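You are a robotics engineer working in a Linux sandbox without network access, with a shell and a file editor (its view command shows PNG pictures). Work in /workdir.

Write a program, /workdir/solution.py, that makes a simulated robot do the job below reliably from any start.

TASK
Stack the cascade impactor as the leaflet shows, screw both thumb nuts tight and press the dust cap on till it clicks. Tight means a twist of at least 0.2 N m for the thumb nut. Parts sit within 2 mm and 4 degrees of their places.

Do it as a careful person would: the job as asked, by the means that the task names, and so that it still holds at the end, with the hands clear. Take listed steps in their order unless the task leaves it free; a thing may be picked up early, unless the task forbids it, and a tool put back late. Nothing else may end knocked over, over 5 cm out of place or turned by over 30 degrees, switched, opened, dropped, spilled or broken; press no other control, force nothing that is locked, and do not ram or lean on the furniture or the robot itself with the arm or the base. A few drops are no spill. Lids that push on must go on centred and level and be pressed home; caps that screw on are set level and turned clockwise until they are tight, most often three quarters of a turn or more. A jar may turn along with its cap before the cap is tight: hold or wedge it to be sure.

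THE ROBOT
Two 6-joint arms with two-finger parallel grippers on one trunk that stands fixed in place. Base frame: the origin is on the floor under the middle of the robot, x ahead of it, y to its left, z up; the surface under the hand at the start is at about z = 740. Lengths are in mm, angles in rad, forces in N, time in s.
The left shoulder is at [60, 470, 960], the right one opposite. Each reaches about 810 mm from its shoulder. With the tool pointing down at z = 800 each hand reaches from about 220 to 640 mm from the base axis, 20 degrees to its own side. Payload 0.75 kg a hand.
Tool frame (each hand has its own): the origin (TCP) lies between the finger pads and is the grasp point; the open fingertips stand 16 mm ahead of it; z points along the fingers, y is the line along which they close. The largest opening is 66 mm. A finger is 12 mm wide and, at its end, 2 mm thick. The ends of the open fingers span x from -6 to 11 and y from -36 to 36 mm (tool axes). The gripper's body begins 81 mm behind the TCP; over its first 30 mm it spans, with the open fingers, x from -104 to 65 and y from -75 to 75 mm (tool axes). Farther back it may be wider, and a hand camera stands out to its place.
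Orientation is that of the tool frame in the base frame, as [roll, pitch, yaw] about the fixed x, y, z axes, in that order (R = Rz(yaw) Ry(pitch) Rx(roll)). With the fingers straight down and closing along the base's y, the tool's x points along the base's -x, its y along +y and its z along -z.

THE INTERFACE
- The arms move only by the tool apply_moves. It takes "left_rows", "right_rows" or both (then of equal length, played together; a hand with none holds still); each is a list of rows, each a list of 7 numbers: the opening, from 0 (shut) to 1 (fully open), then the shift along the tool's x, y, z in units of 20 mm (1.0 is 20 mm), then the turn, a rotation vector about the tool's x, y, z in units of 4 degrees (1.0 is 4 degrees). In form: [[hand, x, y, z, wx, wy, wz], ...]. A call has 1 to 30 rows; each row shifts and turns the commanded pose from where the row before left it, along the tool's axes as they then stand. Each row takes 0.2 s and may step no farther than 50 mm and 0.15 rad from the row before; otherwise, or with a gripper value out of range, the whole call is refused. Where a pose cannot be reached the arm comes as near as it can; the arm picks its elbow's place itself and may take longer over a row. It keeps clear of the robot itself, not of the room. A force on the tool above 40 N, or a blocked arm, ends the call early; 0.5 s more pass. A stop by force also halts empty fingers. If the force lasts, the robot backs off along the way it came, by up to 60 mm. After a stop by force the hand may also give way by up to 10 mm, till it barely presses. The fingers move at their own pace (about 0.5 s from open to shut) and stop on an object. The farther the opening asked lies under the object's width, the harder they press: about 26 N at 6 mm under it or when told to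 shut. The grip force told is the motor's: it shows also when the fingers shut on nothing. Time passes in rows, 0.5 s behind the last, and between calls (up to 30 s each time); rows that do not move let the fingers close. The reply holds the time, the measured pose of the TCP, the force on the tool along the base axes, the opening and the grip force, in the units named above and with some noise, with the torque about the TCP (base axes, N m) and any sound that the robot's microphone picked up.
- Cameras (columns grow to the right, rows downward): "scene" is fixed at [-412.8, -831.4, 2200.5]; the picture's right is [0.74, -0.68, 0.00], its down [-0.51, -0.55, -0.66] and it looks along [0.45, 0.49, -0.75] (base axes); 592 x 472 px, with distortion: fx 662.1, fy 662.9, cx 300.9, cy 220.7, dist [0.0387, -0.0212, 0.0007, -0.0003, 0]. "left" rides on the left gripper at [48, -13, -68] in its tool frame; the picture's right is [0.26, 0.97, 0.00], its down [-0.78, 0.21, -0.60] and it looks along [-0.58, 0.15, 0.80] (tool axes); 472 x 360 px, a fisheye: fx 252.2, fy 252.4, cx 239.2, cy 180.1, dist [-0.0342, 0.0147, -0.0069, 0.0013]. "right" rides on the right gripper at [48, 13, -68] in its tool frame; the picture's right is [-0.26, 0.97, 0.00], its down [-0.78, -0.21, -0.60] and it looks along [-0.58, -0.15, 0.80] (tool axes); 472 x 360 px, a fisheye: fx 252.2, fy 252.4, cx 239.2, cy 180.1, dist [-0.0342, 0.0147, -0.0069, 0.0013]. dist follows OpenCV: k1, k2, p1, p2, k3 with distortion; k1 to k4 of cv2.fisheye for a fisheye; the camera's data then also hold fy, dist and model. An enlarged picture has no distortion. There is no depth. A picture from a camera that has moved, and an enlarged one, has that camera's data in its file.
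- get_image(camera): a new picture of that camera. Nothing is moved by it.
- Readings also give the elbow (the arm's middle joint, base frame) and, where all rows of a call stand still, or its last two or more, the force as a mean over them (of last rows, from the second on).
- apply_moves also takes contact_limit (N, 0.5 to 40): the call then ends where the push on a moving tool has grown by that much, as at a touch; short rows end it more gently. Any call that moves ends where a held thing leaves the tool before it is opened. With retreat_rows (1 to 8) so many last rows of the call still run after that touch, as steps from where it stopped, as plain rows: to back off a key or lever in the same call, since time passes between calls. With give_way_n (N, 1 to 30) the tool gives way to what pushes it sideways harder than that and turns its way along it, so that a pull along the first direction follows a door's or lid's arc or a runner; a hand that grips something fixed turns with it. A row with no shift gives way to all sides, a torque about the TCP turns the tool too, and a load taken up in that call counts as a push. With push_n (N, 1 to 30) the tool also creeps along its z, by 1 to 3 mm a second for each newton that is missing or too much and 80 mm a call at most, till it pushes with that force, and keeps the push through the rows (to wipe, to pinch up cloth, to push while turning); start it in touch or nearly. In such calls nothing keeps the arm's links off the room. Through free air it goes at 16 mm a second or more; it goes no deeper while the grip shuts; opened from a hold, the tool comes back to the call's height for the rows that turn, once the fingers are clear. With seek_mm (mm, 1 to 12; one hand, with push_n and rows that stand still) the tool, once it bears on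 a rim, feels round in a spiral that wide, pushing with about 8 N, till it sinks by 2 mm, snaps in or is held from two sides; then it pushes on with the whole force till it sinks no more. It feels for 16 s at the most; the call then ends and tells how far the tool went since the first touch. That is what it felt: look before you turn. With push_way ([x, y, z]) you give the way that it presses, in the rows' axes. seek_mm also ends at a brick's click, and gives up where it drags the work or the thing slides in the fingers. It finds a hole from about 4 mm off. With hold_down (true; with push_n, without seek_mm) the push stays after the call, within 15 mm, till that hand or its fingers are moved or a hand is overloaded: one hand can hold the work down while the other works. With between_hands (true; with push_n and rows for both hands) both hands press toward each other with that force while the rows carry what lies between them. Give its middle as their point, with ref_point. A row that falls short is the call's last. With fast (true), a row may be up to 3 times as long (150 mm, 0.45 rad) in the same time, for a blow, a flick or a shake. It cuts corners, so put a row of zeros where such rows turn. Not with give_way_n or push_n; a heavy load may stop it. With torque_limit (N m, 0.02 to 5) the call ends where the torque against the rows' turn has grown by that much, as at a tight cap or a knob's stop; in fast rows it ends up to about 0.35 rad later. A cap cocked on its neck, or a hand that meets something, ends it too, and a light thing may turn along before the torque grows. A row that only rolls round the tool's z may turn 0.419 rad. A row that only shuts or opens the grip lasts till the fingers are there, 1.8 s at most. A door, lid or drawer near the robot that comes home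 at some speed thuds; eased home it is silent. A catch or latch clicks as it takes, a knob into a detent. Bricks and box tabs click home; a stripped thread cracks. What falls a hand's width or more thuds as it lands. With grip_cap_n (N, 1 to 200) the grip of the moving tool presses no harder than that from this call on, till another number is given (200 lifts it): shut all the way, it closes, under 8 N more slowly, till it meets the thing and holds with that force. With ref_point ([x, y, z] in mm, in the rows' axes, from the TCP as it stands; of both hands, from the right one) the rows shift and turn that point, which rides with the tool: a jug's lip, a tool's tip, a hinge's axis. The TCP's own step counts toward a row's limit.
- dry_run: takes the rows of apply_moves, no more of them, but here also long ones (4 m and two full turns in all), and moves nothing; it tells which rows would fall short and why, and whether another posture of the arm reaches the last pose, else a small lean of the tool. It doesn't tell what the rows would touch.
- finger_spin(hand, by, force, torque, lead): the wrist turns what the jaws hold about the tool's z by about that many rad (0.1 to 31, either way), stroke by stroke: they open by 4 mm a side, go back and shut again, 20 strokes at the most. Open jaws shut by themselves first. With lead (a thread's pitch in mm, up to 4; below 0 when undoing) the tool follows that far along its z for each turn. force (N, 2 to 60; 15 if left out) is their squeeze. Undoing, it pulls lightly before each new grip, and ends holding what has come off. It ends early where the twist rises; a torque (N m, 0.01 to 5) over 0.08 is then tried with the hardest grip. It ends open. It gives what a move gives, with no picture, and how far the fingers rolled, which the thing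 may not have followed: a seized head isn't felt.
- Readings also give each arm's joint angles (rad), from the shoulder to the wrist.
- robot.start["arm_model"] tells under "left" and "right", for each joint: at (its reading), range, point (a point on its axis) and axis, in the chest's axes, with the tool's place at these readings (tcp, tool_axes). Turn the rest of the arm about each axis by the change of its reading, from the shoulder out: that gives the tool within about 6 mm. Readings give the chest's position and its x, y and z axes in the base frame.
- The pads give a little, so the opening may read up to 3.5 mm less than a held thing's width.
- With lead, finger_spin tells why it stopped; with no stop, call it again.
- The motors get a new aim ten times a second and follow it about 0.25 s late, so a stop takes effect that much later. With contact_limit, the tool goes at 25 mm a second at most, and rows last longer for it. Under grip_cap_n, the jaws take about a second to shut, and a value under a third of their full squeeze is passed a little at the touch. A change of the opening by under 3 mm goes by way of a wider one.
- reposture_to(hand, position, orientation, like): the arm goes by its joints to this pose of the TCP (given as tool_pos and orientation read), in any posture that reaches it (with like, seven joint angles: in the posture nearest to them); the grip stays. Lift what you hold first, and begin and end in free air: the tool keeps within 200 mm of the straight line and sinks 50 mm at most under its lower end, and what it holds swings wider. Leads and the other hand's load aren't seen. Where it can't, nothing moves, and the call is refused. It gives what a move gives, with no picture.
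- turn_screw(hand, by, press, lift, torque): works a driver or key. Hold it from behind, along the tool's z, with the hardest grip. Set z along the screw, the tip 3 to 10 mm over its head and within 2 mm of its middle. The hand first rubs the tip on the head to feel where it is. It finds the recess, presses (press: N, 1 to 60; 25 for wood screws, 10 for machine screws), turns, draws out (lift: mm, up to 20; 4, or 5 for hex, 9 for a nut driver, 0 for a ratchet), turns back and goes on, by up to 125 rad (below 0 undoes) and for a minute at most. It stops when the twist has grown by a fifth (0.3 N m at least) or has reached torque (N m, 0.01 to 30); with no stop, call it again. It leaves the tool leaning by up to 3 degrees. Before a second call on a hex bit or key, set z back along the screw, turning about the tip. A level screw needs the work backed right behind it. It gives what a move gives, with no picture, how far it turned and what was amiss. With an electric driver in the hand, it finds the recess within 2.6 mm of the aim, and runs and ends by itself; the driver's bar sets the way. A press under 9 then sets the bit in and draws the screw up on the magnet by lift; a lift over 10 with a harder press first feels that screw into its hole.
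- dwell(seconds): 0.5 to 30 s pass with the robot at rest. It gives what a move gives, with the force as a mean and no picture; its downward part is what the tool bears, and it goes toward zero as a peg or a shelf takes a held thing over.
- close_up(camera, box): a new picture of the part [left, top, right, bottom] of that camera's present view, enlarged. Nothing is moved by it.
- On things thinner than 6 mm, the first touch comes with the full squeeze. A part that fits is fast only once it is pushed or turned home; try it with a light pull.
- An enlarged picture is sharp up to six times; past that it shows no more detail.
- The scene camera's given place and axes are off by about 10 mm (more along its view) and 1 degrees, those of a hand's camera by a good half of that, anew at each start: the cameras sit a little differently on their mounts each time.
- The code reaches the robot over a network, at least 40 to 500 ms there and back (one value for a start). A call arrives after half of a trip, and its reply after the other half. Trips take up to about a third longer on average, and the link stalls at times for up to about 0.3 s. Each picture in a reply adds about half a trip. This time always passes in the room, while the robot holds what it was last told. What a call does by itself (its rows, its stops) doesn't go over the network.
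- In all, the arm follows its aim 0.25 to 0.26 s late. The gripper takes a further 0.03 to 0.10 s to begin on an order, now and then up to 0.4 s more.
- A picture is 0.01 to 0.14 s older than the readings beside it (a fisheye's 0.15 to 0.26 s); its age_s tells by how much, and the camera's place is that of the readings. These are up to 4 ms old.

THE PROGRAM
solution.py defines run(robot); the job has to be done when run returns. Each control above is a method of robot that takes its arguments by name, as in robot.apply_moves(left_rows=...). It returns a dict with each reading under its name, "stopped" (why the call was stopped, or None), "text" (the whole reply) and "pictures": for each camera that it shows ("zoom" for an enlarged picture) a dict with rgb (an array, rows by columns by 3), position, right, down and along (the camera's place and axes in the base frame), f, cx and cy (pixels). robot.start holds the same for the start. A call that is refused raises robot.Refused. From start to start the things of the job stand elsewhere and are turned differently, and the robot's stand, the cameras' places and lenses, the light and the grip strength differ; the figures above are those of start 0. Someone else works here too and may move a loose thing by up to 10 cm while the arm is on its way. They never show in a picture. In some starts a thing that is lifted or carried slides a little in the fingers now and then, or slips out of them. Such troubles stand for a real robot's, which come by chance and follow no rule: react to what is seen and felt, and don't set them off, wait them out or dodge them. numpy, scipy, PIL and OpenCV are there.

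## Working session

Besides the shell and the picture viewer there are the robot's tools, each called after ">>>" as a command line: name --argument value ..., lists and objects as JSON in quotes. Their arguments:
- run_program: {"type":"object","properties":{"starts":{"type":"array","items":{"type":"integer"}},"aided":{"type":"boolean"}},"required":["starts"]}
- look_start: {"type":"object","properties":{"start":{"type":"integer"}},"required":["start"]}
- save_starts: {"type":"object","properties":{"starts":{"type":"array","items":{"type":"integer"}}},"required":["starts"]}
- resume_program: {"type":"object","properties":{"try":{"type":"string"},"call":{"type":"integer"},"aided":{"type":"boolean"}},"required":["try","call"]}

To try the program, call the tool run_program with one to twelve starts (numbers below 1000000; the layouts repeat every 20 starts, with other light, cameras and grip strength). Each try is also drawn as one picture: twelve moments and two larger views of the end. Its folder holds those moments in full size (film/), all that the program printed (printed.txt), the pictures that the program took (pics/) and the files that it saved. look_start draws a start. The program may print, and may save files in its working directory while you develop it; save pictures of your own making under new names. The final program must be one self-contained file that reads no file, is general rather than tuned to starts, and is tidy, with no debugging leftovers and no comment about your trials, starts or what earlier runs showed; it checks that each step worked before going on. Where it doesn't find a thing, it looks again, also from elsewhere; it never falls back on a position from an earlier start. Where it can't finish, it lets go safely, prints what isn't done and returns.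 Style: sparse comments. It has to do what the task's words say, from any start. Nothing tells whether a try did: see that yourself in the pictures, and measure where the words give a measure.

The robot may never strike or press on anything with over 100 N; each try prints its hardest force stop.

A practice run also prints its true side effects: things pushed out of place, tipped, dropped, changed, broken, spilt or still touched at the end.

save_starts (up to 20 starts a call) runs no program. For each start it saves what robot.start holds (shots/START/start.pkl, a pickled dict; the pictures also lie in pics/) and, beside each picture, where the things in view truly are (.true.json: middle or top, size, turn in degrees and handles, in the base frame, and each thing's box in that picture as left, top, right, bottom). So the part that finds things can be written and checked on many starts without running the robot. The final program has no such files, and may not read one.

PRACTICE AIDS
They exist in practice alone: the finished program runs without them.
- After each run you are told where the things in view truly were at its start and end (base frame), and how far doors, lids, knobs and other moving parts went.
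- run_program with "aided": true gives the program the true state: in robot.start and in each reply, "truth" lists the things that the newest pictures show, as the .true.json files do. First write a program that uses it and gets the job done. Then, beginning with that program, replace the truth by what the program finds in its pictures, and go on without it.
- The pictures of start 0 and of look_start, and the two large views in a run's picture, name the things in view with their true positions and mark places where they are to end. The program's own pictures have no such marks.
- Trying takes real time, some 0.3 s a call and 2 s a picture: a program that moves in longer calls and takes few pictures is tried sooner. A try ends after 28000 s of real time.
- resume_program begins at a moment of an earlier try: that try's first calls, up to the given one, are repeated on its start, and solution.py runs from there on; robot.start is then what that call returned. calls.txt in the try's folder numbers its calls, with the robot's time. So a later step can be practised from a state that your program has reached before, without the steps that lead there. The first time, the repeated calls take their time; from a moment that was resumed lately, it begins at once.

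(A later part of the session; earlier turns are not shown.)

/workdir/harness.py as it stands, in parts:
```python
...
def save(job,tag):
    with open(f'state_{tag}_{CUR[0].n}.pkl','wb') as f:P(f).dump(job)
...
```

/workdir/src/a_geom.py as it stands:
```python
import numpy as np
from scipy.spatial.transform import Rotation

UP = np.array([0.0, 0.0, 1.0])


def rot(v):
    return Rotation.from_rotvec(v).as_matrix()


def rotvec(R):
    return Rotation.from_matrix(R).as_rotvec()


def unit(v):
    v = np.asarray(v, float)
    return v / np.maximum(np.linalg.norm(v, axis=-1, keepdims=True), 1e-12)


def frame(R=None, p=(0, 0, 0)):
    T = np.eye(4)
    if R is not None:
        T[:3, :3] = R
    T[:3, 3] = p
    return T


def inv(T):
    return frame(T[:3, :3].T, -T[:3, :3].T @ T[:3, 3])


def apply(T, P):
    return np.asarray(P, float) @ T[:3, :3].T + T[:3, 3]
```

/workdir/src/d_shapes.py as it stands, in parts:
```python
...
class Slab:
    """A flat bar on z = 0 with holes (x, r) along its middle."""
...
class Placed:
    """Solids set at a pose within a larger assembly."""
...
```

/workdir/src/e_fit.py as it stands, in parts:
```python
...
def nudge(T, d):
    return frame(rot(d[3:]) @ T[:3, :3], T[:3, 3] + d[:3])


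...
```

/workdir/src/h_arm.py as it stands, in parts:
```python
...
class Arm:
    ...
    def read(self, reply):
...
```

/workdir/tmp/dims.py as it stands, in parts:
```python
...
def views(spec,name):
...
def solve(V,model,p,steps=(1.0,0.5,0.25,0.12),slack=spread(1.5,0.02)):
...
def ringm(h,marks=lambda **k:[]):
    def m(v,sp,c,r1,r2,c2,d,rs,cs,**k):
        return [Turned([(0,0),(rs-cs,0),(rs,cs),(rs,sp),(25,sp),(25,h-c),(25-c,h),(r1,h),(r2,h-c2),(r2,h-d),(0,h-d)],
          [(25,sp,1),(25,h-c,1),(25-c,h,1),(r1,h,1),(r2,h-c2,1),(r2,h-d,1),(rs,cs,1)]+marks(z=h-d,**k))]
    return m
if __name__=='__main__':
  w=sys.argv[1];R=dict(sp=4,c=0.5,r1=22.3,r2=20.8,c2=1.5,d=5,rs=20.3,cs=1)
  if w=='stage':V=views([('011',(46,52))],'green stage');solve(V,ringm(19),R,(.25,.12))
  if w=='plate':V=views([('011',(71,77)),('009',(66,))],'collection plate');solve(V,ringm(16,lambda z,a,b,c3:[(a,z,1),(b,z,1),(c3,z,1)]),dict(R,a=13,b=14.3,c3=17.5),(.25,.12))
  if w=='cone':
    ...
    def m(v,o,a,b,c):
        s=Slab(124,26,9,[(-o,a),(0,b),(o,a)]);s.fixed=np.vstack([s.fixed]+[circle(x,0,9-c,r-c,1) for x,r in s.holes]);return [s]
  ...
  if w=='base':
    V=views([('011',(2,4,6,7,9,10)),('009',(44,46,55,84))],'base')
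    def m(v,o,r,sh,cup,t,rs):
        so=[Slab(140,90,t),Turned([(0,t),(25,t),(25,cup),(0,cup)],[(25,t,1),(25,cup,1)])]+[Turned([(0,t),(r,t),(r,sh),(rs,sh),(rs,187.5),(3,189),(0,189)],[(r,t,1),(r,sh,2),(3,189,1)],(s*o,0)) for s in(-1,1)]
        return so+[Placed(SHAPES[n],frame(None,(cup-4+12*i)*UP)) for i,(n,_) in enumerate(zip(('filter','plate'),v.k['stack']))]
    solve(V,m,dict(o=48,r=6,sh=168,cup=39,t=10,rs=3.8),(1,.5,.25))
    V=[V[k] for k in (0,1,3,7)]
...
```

View /workdir/tmp/d_base.png

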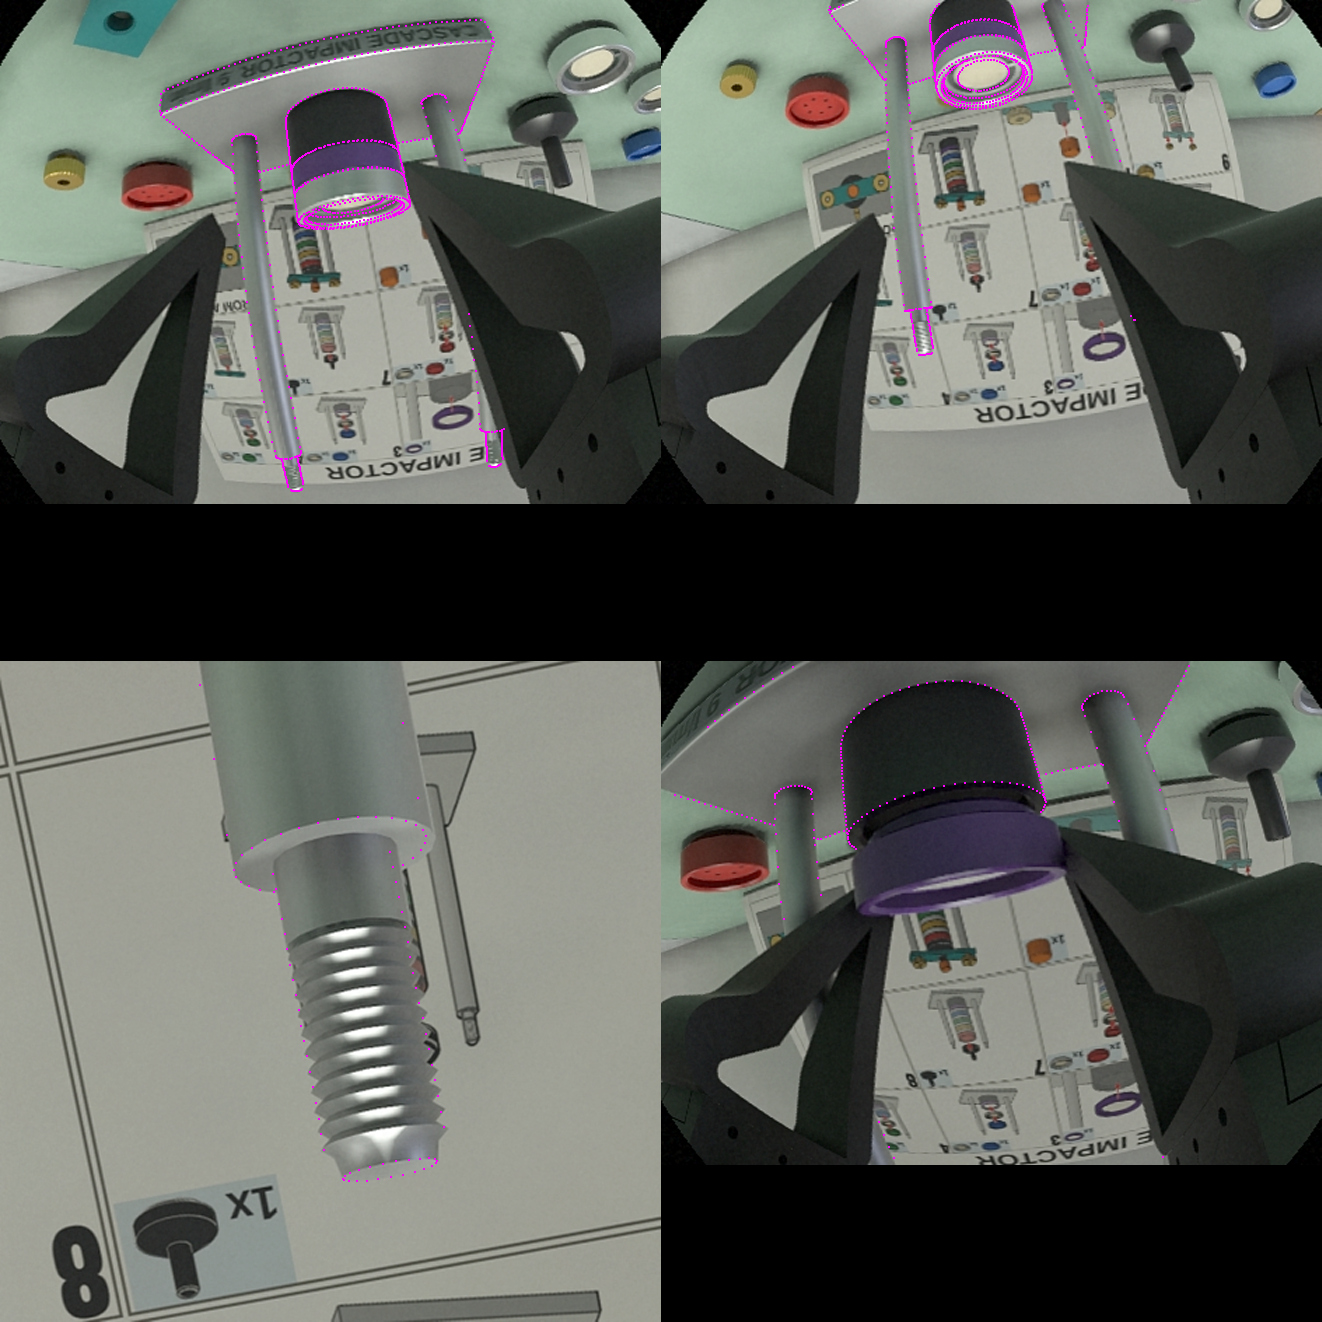

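```bash
cd /workdir && python3 - <<'E'
from PIL import Image
a=Image.open('tmp/d_stage.png').crop((100,150,660,530));b=Image.open('tmp/d_plate.png').crop((60,150,620,530));c=Image.open('tmp/d_plate.png').crop((200,760,460,936)).resize((560,380),Image.BICUBIC);d=Image.open('tmp/d_cone.png').crop((80,0,660,660)).resize((334,380),Image.LANCZOS)
M=Image.new('RGB',(1120,760));M.paste(a,(0,0));M.paste(b,(560,0));M.paste(c,(0,380));M.paste(d,(560,380));M.save('tmp/a.png')
E
```

```text
(no output)
```

View /workdir/tmp/a.png

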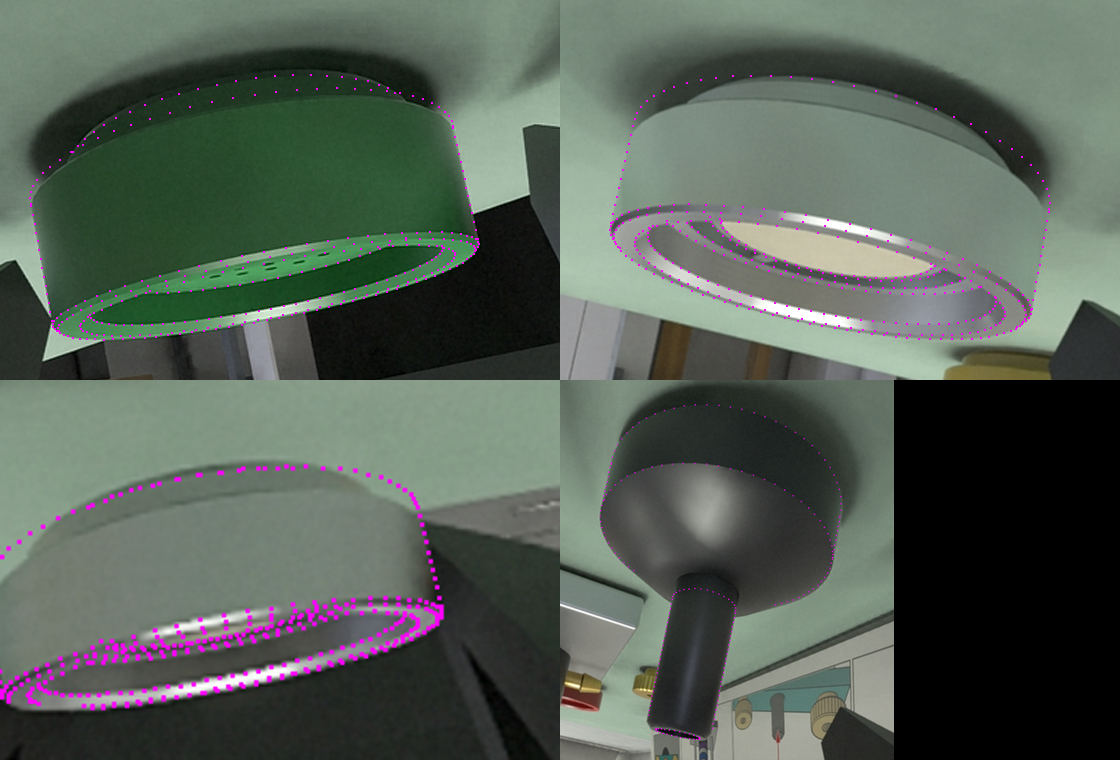

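```bash
cd /workdir && export OMP_NUM_THREADS=1 && python3 - <<'E'
s=open('tmp/dims.py').read()
s=s.replace("R=dict(sp=4,c=0.5,r1=22.3,r2=20.8,c2=1.5,d=5,rs=20.3,cs=1)","R=dict(sp=5.7,c=0.5,r1=22.2,r2=21,c2=1.2,d=5.5,rs=20.3,cs=1)")
s=s.replace("dict(R,a=13,b=14.3,c3=17.5),(.25,.12))","dict(R,a=13.2,b=14.5,c3=18),(.25,.12))\n  if w=='filter':V=views([('009',(36,40,44,46,49))],'filter holder');solve(V,ringm(16),R,(.25,.12))")
s=s.replace("""        return so+[Placed(SHAPES[n],frame(None,(cup-4+12*i)*UP)) for i,(n,_) in enumerate(zip(('filter','plate'),v.k['stack']))]
    solve(V,m,dict(o=48,r=6,sh=168,cup=39,t=10,rs=3.8),(1,.5,.25))""","""        return so+[Placed(ringm(16)(v,**R),frame(None,z*UP)) for z,_ in zip((z1,z2),v.k['stack'])]
    solve(V,m,dict(o=48,r=6,sh=168,cup=38,t=12,rs=3.8,z1=35,z2=46),(.5,.25))""").replace("def m(v,o,r,sh,cup,t,rs):","def m(v,o,r,sh,cup,t,rs,z1,z2):")
open('tmp/dims.py','w').write(s)
E
(python3 tmp/dims.py base > tmp/o1.txt 2>&1 & for w in stage plate filter; do echo $w; python3 tmp/dims.py $w | tail -1; done; wait); cat tmp/o1.txt; python3 show.py 009 49 53 -r -s 3 -b 120,10,330,190 -g 1.8
```

```text
stage
0.12 0.802 {'sp': 5.45, 'c': 0.5, 'r1': 22.2, 'r2': 21, 'c2': 1.2, 'd': 5.5, 'rs': 20.42, 'cs': 1}
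plate
0.12 0.741 {'sp': 5.45, 'c': 0.5, 'r1': 22.2, 'r2': 21, 'c2': 1.32, 'd': 5.62, 'rs': 20.67, 'cs': 1.12, 'a': 13.2, 'b': 14.5, 'c3': 18}
filter
0.12 0.614 {'sp': 5.08, 'c': 0.01, 'r1': 22.45, 'r2': 20.87, 'c2': 1.2, 'd': 5.5, 'rs': 20.8, 'cs': 0.88}
0.5 0.626 {'o': 48, 'r': 6.5, 'sh': 168.5, 'cup': 38.5, 't': 13.0, 'rs': 3.8, 'z1': 34.5, 'z2': 45.5}
0.25 0.61 {'o': 48.25, 'r': 6.5, 'sh': 168.5, 'cup': 39.0, 't': 13.0, 'rs': 4.05, 'z1': 34.5, 'z2': 45.5}
```

View /workdir/tmp/a.png

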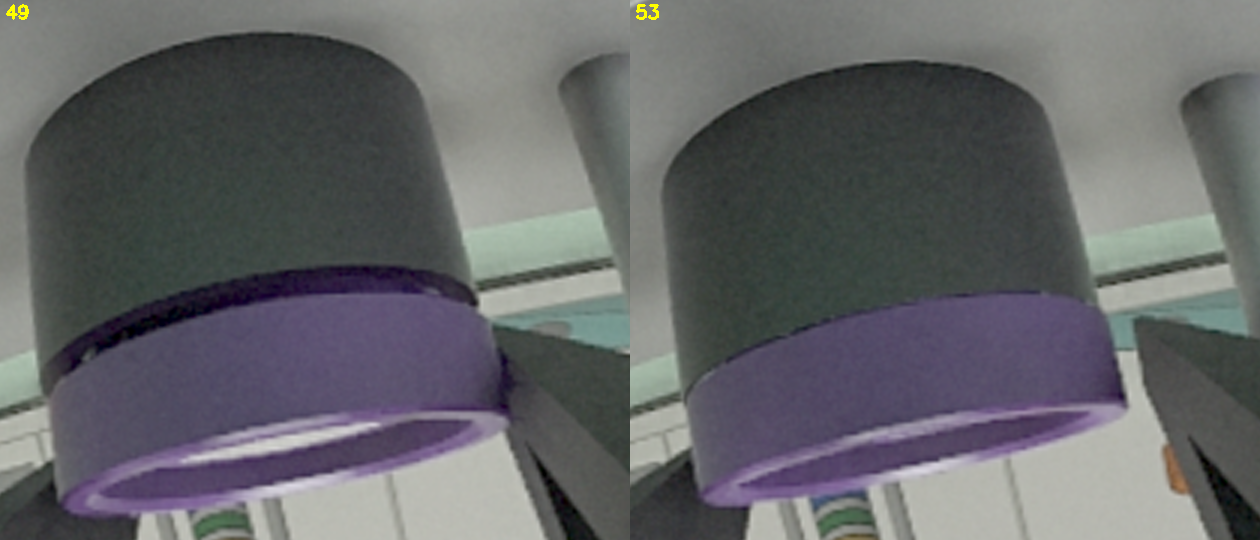

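```bash
cd /workdir && export OMP_NUM_THREADS=1 && python3 - <<'E'
s=open('tmp/dims.py').read()
s=s.replace("def m(v,o,r,sh,cup,t,rs,z1,z2):","def m(v,o,r,sh,t,rs,f,w,l,cup=39.5,z1=35,z2=46):")
s=s.replace("so=[Slab(140,90,t),","so=[Placed([Slab(l,w,t-f)],frame(None,f*UP)),")
s=s.replace("dict(o=48,r=6,sh=168,cup=38,t=12,rs=3.8,z1=35,z2=46),(.5,.25))","dict(o=48,r=6.5,sh=169,t=14,rs=3.9,f=1,w=90,l=140),(.5,.25))")
s=s.replace("V=views([('011',(2,4,6,7,9,10)),('009',(44,46,55,84))],'base')","V=views([('011',(2,4,6,7,9,10)),('009',(44,46,55,84))],'base')\n    for v in V:v.T=nudge(v.T,np.array([0,0,-1.5,0,0,0]))")
open('tmp/dims.py','w').write(s)
E
python3 tmp/dims.py base;  python3 show.py 011 59 -r -s 3 -b 0,190,180,440 -g 1.4
```

```text
0.5 0.619 {'o': 48, 'r': 6.5, 'sh': 169, 't': 13.5, 'rs': 3.9, 'f': 0.5, 'w': 90.5, 'l': 139.5}
0.25 0.584 {'o': 48.25, 'r': 6.5, 'sh': 168.75, 't': 13.5, 'rs': 3.9, 'f': 0.5, 'w': 90.75, 'l': 139.25}
```

View /workdir/tmp/a.png

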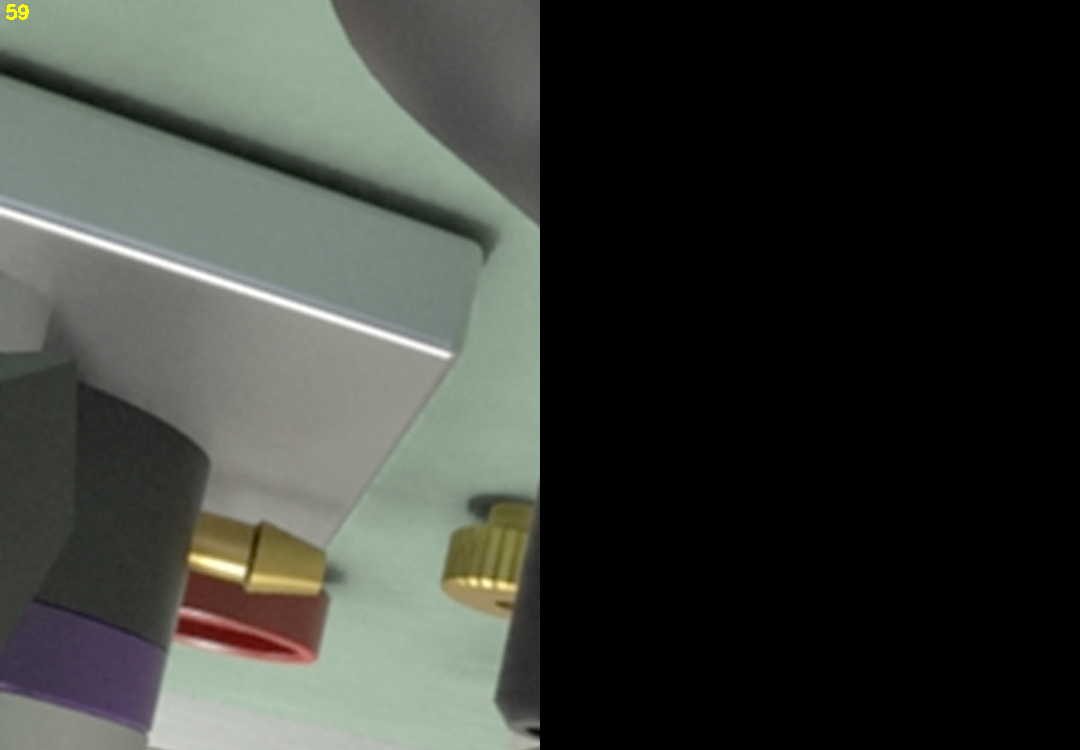

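```bash
cd /workdir && ls . src tmp runs && wc -l src/* && cat src/a_geom.py src/b_cam.py src/c_kin.py
```

```text
.:
__pycache__
dev.py
harness.py
mont.py
pics
runs
shots
show.py
solution.py
src
start0
tmp
tr.py

runs:
002_start1
002_start8
003_start8
004_start13
004_start18
005_start13
005_start18
006_start20
006_start21
006_start22
006_start23
006_start24
006_start25
006_start26
006_start27
006_start28
006_start29
007_start30
008_start31
008_start32
009_start33
010_start33
011_start33

src:
__pycache__
a_geom.py
b_cam.py
c_kin.py
d_shapes.py
e_fit.py
f_colour.py
g_world.py
h_arm.py
i_plan.py
j_hand.py
k_job.py

tmp:
a.png
a13.png
a18.png
b.png
c.py
c2.py
cal13.pkl
cal18.pkl
cov.py
d_base.png
d_cap.png
d_cone.png
d_filter.png
d_nut.png
d_plate.png
d_stage.png
d_yoke.png
dims.py
f.py
f2.py
g.py
gl.py
gl2.py
gl3.py
gl4.py
h.py
j.py
k.py
lag.py
m.py
m2.py
m_left0.png
m_left1.png
m_right0.png
m_right1.png
m_scene0.png
m_scene1.png
o1.txt
p.py
prof
r.py
st0.pkl
st1.pkl
sv.py
truth.pkl
truth.txt
      0 src/__pycache__
     33 src/a_geom.py
     53 src/b_cam.py
     65 src/c_kin.py
    179 src/d_shapes.py
    125 src/e_fit.py
    107 src/f_colour.py
    264 src/g_world.py
    119 src/h_arm.py
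     99 src/i_plan.py
    125 src/j_hand.py
     85 src/k_job.py
   1254 totalwc: src/__pycache__: Is a directory
```

```bash
cd /workdir && cat src/d_shapes.py src/e_fit.py
```

```text
from b_cam import *

SIGHT_STEPS = 0.6 * 1.3 ** np.arange(20)


def circle(x, y, z, r, weight=1.0):
    a = np.linspace(0, 2 * np.pi, int(16 + 2.6 * r), endpoint=False)
    c, s, o = np.cos(a), np.sin(a), np.ones_like(a)
    return np.c_[x + r * c, y + r * s, z * o, -s, c, 0 * o, weight * o]


def segment(a, b, weight=1.0, spacing=2.5):
    a, b = np.array(a, float), np.array(b, float)
    n = int(max(2, np.linalg.norm(b - a) / spacing))
    t = (np.arange(n)[:, None] + 0.5) / n
    return np.c_[a + t * (b - a), np.tile(unit(b - a), (n, 1)), np.full(n, weight)]


def beyond(*excess):
    """Signed distance from a box, given by how far a point lies beyond each pair of its faces."""
    excess = np.array(excess)
    return np.linalg.norm(np.maximum(excess, 0), axis=0) + np.minimum(excess.max(0), 0)


def distance(solids, P):
    return np.min([s.distance(P) for s in solids], 0)


class Turned:
    """A solid of revolution: its profile (r, z) and the circles (r, z, weight) that show on it."""

    def __init__(self, profile, circles, at=(0, 0)):
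        self.profile, self.at = np.array(profile, float), np.array(at, float)
        self.fixed = np.vstack([circle(*at, z, r, w) for r, z, w in circles])
        size = (self.profile.max(0) * 10).astype(int) + 5
        self.section = np.zeros(size[::-1], np.uint8)
        cv2.fillPoly(self.section, [np.round(self.profile * 10).astype(np.int32) + [0, 2]], 1)
        self.section = cv2.erode(self.section, np.ones((3, 3), np.uint8)).astype(bool)

    def edges(self, eye):
        out = [self.fixed]
        d = eye[:2] - self.at
        for (r0, z0), (r1, z1) in zip(self.profile, self.profile[1:]):
            if r0 == r1 and z1 - z0 > 2.5 and np.linalg.norm(d) > r0 + 1:
                for s in (-1, 1):
                    a = np.arctan2(d[1], d[0]) + s * np.arccos(r0 / np.linalg.norm(d))
                    x, y = self.at + r0 * np.array([np.cos(a), np.sin(a)])
                    out.append(segment((x, y, z0), (x, y, z1), spacing=max(1.0, (z1 - z0) / 30)))
        return np.vstack(out)

    def hides(self, P, D, reach):
        Q = P[:, :2] - self.at
        nearest = -(Q * D[:, :2]).sum(1) / np.maximum((D[:, :2] ** 2).sum(1), 1e-6)
        t = np.c_[np.tile(SIGHT_STEPS, (len(P), 1)), np.maximum(nearest, 0.6)]
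        t = np.minimum(t, reach[:, None])
        r = np.hypot(Q[:, :1] + t * D[:, :1], Q[:, 1:] + t * D[:, 1:2])
        rows = np.clip(np.round((P[:, 2:] + t * D[:, 2:]) * 10).astype(int) + 2, 0, len(self.section) - 1)
        return self.section[rows, np.minimum(np.round(r * 10).astype(int), self.section.shape[1] - 1)].any(1)

    def distance(self, P):
        r = np.linalg.norm(P[..., :2] - self.at, axis=-1)
        return np.min([beyond(r - max(r0, r1), np.abs(P[..., 2] - (z0 + z1) / 2) - (z1 - z0) / 2)
                       for (r0, z0), (r1, z1) in zip(self.profile, self.profile[1:]) if z1 > z0], 0)


class Slab:
    """A flat bar on z = 0 with holes (x, r) along its middle."""

    def __init__(self, length, width, height, holes=()):
        self.half, self.height, self.holes = np.array([length, width]) / 2, height, holes
        corners = [self.half * s for s in ((1, 1), (-1, 1), (-1, -1), (1, -1))]
        out = []
        for a, b in zip(corners, corners[1:] + corners[:1]):
            out += [segment((*a, height), (*b, height)), segment((*a, 0), (*b, 0), 0.4),
                    segment((*a, 0), (*a, height), 0.7)]
        out += [circle(x, 0, height, r, 0.6) for x, r in holes]
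        self.fixed = np.vstack(out)

    def edges(self, eye):
        return self.fixed

    def hides(self, P, D, reach):
        X = P[:, None] + np.minimum(SIGHT_STEPS, reach[:, None])[..., None] * D[:, None]
        inside = np.all(np.abs(X[..., :2]) < self.half - 0.1, -1) & (X[..., 2] > 0.1) & (X[..., 2] < self.height - 0.1)
        for x, r in self.holes:
            inside &= np.hypot(X[..., 0] - x, X[..., 1]) > r + 0.1
        return inside.any(1)

    def distance(self, P):
        x, y, z = np.moveaxis(np.abs(P - [0, 0, self.height / 2]), -1, 0)
        return beyond(x - self.half[0], y - self.half[1], z - self.height / 2)


class Placed:
    """Solids set at a pose within a larger assembly."""

    def __init__(self, solids, pose):
        self.solids, self.pose, self.back = solids, pose, inv(pose)

    def edges(self, eye):
        E = np.vstack([s.edges(apply(self.back, eye)) for s in self.solids])
        return np.c_[apply(self.pose, E[:, :3]), E[:, 3:6] @ self.pose[:3, :3].T, E[:, 6]]

    def hides(self, P, D, reach):
        return np.any([s.hides(apply(self.back, P), D @ self.pose[:3, :3], reach) for s in self.solids], 0)

    def distance(self, P):
        return distance(self.solids, apply(self.back, P))


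FINGERTIP = 15.6
# Sections of a finger: distance from the tip, x from and to, y from and to (beyond half the gap).
FINGER = np.array([[0, -1.2, 8.6, 0, 2], [14, -6.2, 11.5, 1.4, 8.2], [28, -11.2, 14.4, 2.8, 14.3],
                   [45, -17.2, 18, 4.5, 21.8], [52, -20.5, 21, 5, 25], [58, -24, 26, 5.3, 27],
                   [68, -29, 29.5, 6.3, 28.5], [76, -27, 27, 7, 29], [90, -21, 21, 7, 29]])


class Fingers:
    """Both fingers in the tool's frame."""

    def __init__(self, gap):
        self.half = max(gap, 0) / 2

    def corner(self, section, x, y, side):
        row = FINGER[section]
        return row[1 + x], side * (self.half + row[3 + y]), FINGERTIP - row[0]

    def sections(self, side):
        return np.array([[self.corner(k, x, y, side) for x in (0, 1) for y in (0, 1)] for k in range(len(FINGER))])

    def edges(self, eye):
        lines = (((0, 1, 0), (0, 0, 0)), ((0, 0, 0), (3, 0, 0)), ((0, 1, 1), (2, 1, 1)))
        return np.vstack([segment(self.corner(*a, side), self.corner(*b, side), spacing=1.0)
                          for side in (-1, 1) for a, b in lines])

    def hides(self, P, D, reach):
        return np.zeros(len(P), bool)


class SolidFingers(Fingers):
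    def hides(self, P, D, reach):
        t = np.maximum(reach[:, None] - np.arange(15, 125, 3.0), 0)
        X = P[:, None] + t[..., None] * D[:, None]
        s, y = FINGERTIP - X[..., 2], np.abs(X[..., 1]) - self.half
        x0, x1, y0, y1 = (np.interp(s, FINGER[:, 0], FINGER[:, k]) for k in range(1, 5))
        return ((s > -1) & (X[..., 0] > x0 - 1) & (X[..., 0] < x1 + 1) & (y > y0 - 0.3) & (y < y1 + 1)).any(1)


def unhidden(solids, P, eye):
    reach = np.linalg.norm(eye - P, axis=1)
    D = (eye - P) / reach[:, None]
    return ~np.any([s.hides(P, D, reach) for s in solids], 0)


def ring(h, marks=()):
    return [Turned([(0, 0), (19.5, 0), (20.5, 1), (20.5, 4), (25, 4), (25, h), (22.3, h), (21, h - 1.3),
                    (21, h - 5), (0, h - 5)],
                   [(24.9, h - 0.1, 1), (24.9, 4.1, 0.7), (22.3, h, 0.5), (21, h - 1.3, 0.5), (21, h - 5, 0.3),
                    *marks])]


ROD_OFFSET, ROD_SHOULDER, ROD_TOP, CUP_TOP = 48.0, 168.0, 189.0, 36.0
RODS = [Turned([(0, 10), (6.5, 10), (6.5, ROD_SHOULDER), (4, ROD_SHOULDER), (4, ROD_TOP - 1), (3, ROD_TOP),
                (0, ROD_TOP)], [(6.5, 10, 1), (6.5, ROD_SHOULDER, 1), (3.3, ROD_TOP, 1)], (s * ROD_OFFSET, 0))
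        for s in (-1, 1)]
SHAPES = {
    'filter': ring(16, [(18, 11, 1)]),
    'plate': ring(16, [(13.5, 11, 1)]),
    'stage': ring(19),
    'cone': [Turned([(0, 0), (20.5, 0), (20.5, 4), (25, 4), (25, 14), (7, 24), (7, 55), (0, 55)],
                    [(25, 4, 0.7), (25, 14, 1), (7, 55, 1)])],
    'nut': [Turned([(4.2, 0), (8, 0), (8, 5), (13.4, 5), (13.4, 15), (4.2, 15)],
                   [(13.2, 14.6, 1), (4.2, 15, 1.5), (13.2, 5.3, 0.7)])],
    'cap': [Turned([(0, 0), (10, 0), (10, 14), (9, 15), (0, 15)], [(10, 0, 1), (9.8, 14.3, 1)])],
    'yoke': [Slab(124, 26, 9, [(-ROD_OFFSET, 5.5), (0, 8.5), (ROD_OFFSET, 5.5)])],
    'base': [Slab(140, 90, 10),
             Turned([(0, 10), (25, 10), (25, CUP_TOP), (21.5, CUP_TOP), (21, CUP_TOP - 5), (0, CUP_TOP - 5)],
                    [(25, 10, 1), (25, CUP_TOP, 1), (21.3, CUP_TOP - 1, 0.3)]), *RODS],
}
from d_shapes import *
from collections import namedtuple

Fit = namedtuple('Fit', 'pose information slope match shown')


def sample(image, uv):
    uv = np.asarray(uv, np.float32)
    flat = uv.reshape(-1, uv.shape[-2], 2)
    out = cv2.remap(image, flat[..., 0], flat[..., 1], cv2.INTER_LINEAR, borderMode=cv2.BORDER_REPLICATE)
    return out.reshape(uv.shape[:-1] + image.shape[2:])


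def nudge(T, d):
    return frame(rot(d[3:]) @ T[:3, :3], T[:3, 3] + d[:3])


def difference(A, B):
    return np.r_[A[:3, 3] - B[:3, 3], rotvec(A[:3, :3] @ B[:3, :3].T)]


def spread(shift, turn):
    return np.diag(np.square(np.r_[np.broadcast_to(shift, 3), np.broadcast_to(turn, 3)]))


class EdgeView(View):
    """A picture prepared for laying models over its edges."""

    def __init__(self, pic):
        super().__init__(pic)
        self.smooth = cv2.GaussianBlur(self.rgb.astype(np.float32), (0, 0), 0.7)
        tone = np.log(self.smooth + 25)
        gx, gy = cv2.Sobel(tone, -1, 1, 0) / 8, cv2.Sobel(tone, -1, 0, 1) / 8
        power = (gx * gx + gy * gy).sum(-1)
        self.grain = np.dstack([(gx * gx - gy * gy).sum(-1), 2 * (gx * gy).sum(-1)]) / (power + 0.004)[..., None]
        self.inside = np.zeros((self.h, self.w), np.uint8)
        self.inside[3:-3, 3:-3] = 1
        if self.model == 'fisheye':
            v, u = np.mgrid[:self.h, :self.w]
            self.inside[np.hypot(u - self.c[0], v - self.c[1]) > 0.98 * self.f[0]] = 0
        self.blockers = []

    def shows(self, uv):
        k = np.round(uv).astype(int)
        return self.inside[np.clip(k[..., 1], 0, self.h - 1), np.clip(k[..., 0], 0, self.w - 1)] > 0

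    def model_edges(self, solids, T):
        """The edge points of a model that this picture can show, and their share of all that face it."""
        eye = apply(inv(T), self.pose[:3, 3])
        E = np.vstack([s.edges(eye) for s in solids])
        E = E[unhidden(solids, E[:, :3], eye)]
        whole = max(E[:, 6].sum(), 1)
        P = apply(inv(self.pose) @ T, E[:, :3])
        E = E[self.shows(self.project(P)) & (P[:, 2] > 10)]
        for others, B in self.blockers:
            to_blocker = inv(self.pose @ B) @ T
            E = E[unhidden(others, apply(to_blocker, E[:, :3]), apply(to_blocker, eye))]
        return E, E[:, 6].sum() / whole

    def trace(self, E, T):
        """Pixels and unit normals of model edges."""
        M = inv(self.pose) @ T
        uv = self.project(apply(M, E[:, :3]))
        along = self.project(apply(M, E[:, :3] + 0.2 * E[:, 3:6])) - uv
        return uv, unit(along[:, ::-1] * [1, -1])

    def search(self, solids, T, reach, scales=(1.0,)):
        """Slides the model over the picture; gives the best score and the pose moved there."""
        E = self.model_edges(solids, T)[0]
        E = E[::len(E) // 150 + 1]
        uv, n = self.trace(E, T)
        origin = self.pixel(T[:3, 3])
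        wanted = (np.c_[n[:, 0] ** 2 - n[:, 1] ** 2, 2 * n[:, 0] * n[:, 1]] * E[:, 6:]).astype(np.float32)
        pad = 2 * reach + 1
        grain = np.pad(self.grain * self.inside[..., None], ((pad, pad), (pad, pad), (0, 0)))
        windows = np.lib.stride_tricks.sliding_window_view(grain, (pad, pad), (0, 1))
        best = (-1.0, T)
        for scale in scales:
            k = np.round(origin + (uv - origin) * scale).astype(int) + pad - reach
            k = np.clip(k, 0, [self.w + pad, self.h + pad])
            total = np.einsum('ncvu,nc->vu', windows[k[:, 1], k[:, 0]], wanted)
            v, u = np.unravel_index(total.argmax(), total.shape)
            score = total[v, u] / (E[:, 6].sum() + 5)
            if score > best[0]:
                far = np.linalg.norm(T[:3, 3] - self.pose[:3, 3]) / scale
                best = (score, frame(T[:3, :3], apply(self.pose, self.ray(origin + [u - reach, v - reach]) * far)))
        return best

    def nearest_edges(self, uv, n, width):
        steps = np.arange(-int(5 * width) - 3, int(5 * width) + 4) * 0.5
        line = sample(self.smooth, uv[:, None] + steps[:, None] * n[:, None])
        rise = line[:, 2:] - line[:, :-2]
        level = line[:, 2:-2] + 25
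        a, b, c = (np.linalg.norm(r / level, axis=-1) for r in (rise[:, :-2], rise[:, 1:-1], rise[:, 2:]))
        place = steps[2:-2] + 0.25 * (a - c) / np.minimum(a - 2 * b + c, -1e-6)
        strength = np.where((b >= a) & (b > c), b * b / (b * b + 0.004), 0)
        pick = np.arange(len(uv)), (strength * np.sqrt(b) * np.exp(-0.5 * (steps[2:-2] / width) ** 2)).argmax(1)
        offset = np.clip(place[pick], steps[0], steps[-1])
        g = unit(sample(self.grain, uv + offset[:, None] * n))
        aligned = g[:, 0] * (n[:, 0] ** 2 - n[:, 1] ** 2) + g[:, 1] * 2 * n[:, 0] * n[:, 1]
        return offset, strength[pick] * np.clip(2 * aligned - 0.8, 0, 1)

    def fit(self, solids, T, slack, prior=None, widths=(2.5, 1.5, 1, 1)):
        """Refines a pose on the edges; slack is the covariance of the prior pose (base axes)."""
        prior = T if prior is None else prior
        pull = np.linalg.inv(slack)
        for k, width in enumerate(widths):
            if k % 2 == 0:
                E, shown = self.model_edges(solids, T)
            if len(E) < 15:
                return Fit(T, np.zeros((6, 6)), np.zeros(6), 0.0, 0.0)
            uv, n = self.trace(E, T)
            offset, strength = self.nearest_edges(uv, n, width)
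            arm = E[:, :3] @ T[:3, :3].T
            G = np.stack([((self.pixel(arm + T[:3, 3] + 0.1 * e) - uv) * n).sum(1) * 10 for e in np.eye(3)], 1)
            J = np.c_[G, np.cross(arm, G)]
            miss = offset
            for _ in range(4):
                w = E[:, 6] * strength / (1 + (miss / (0.6 * width)) ** 2) ** 2
                H = (J * w[:, None]).T @ J
                step = np.linalg.solve(H + pull, J.T @ (w * offset) + pull @ difference(prior, T))
                miss = offset - J @ step
            T = nudge(T, step)
        met = E[:, 6] * np.minimum(2 * strength, 1) * np.exp(-0.5 * (miss / width) ** 2)
        return Fit(T, H, J.T @ (w * miss), met.sum() / E[:, 6].sum(), shown)
```

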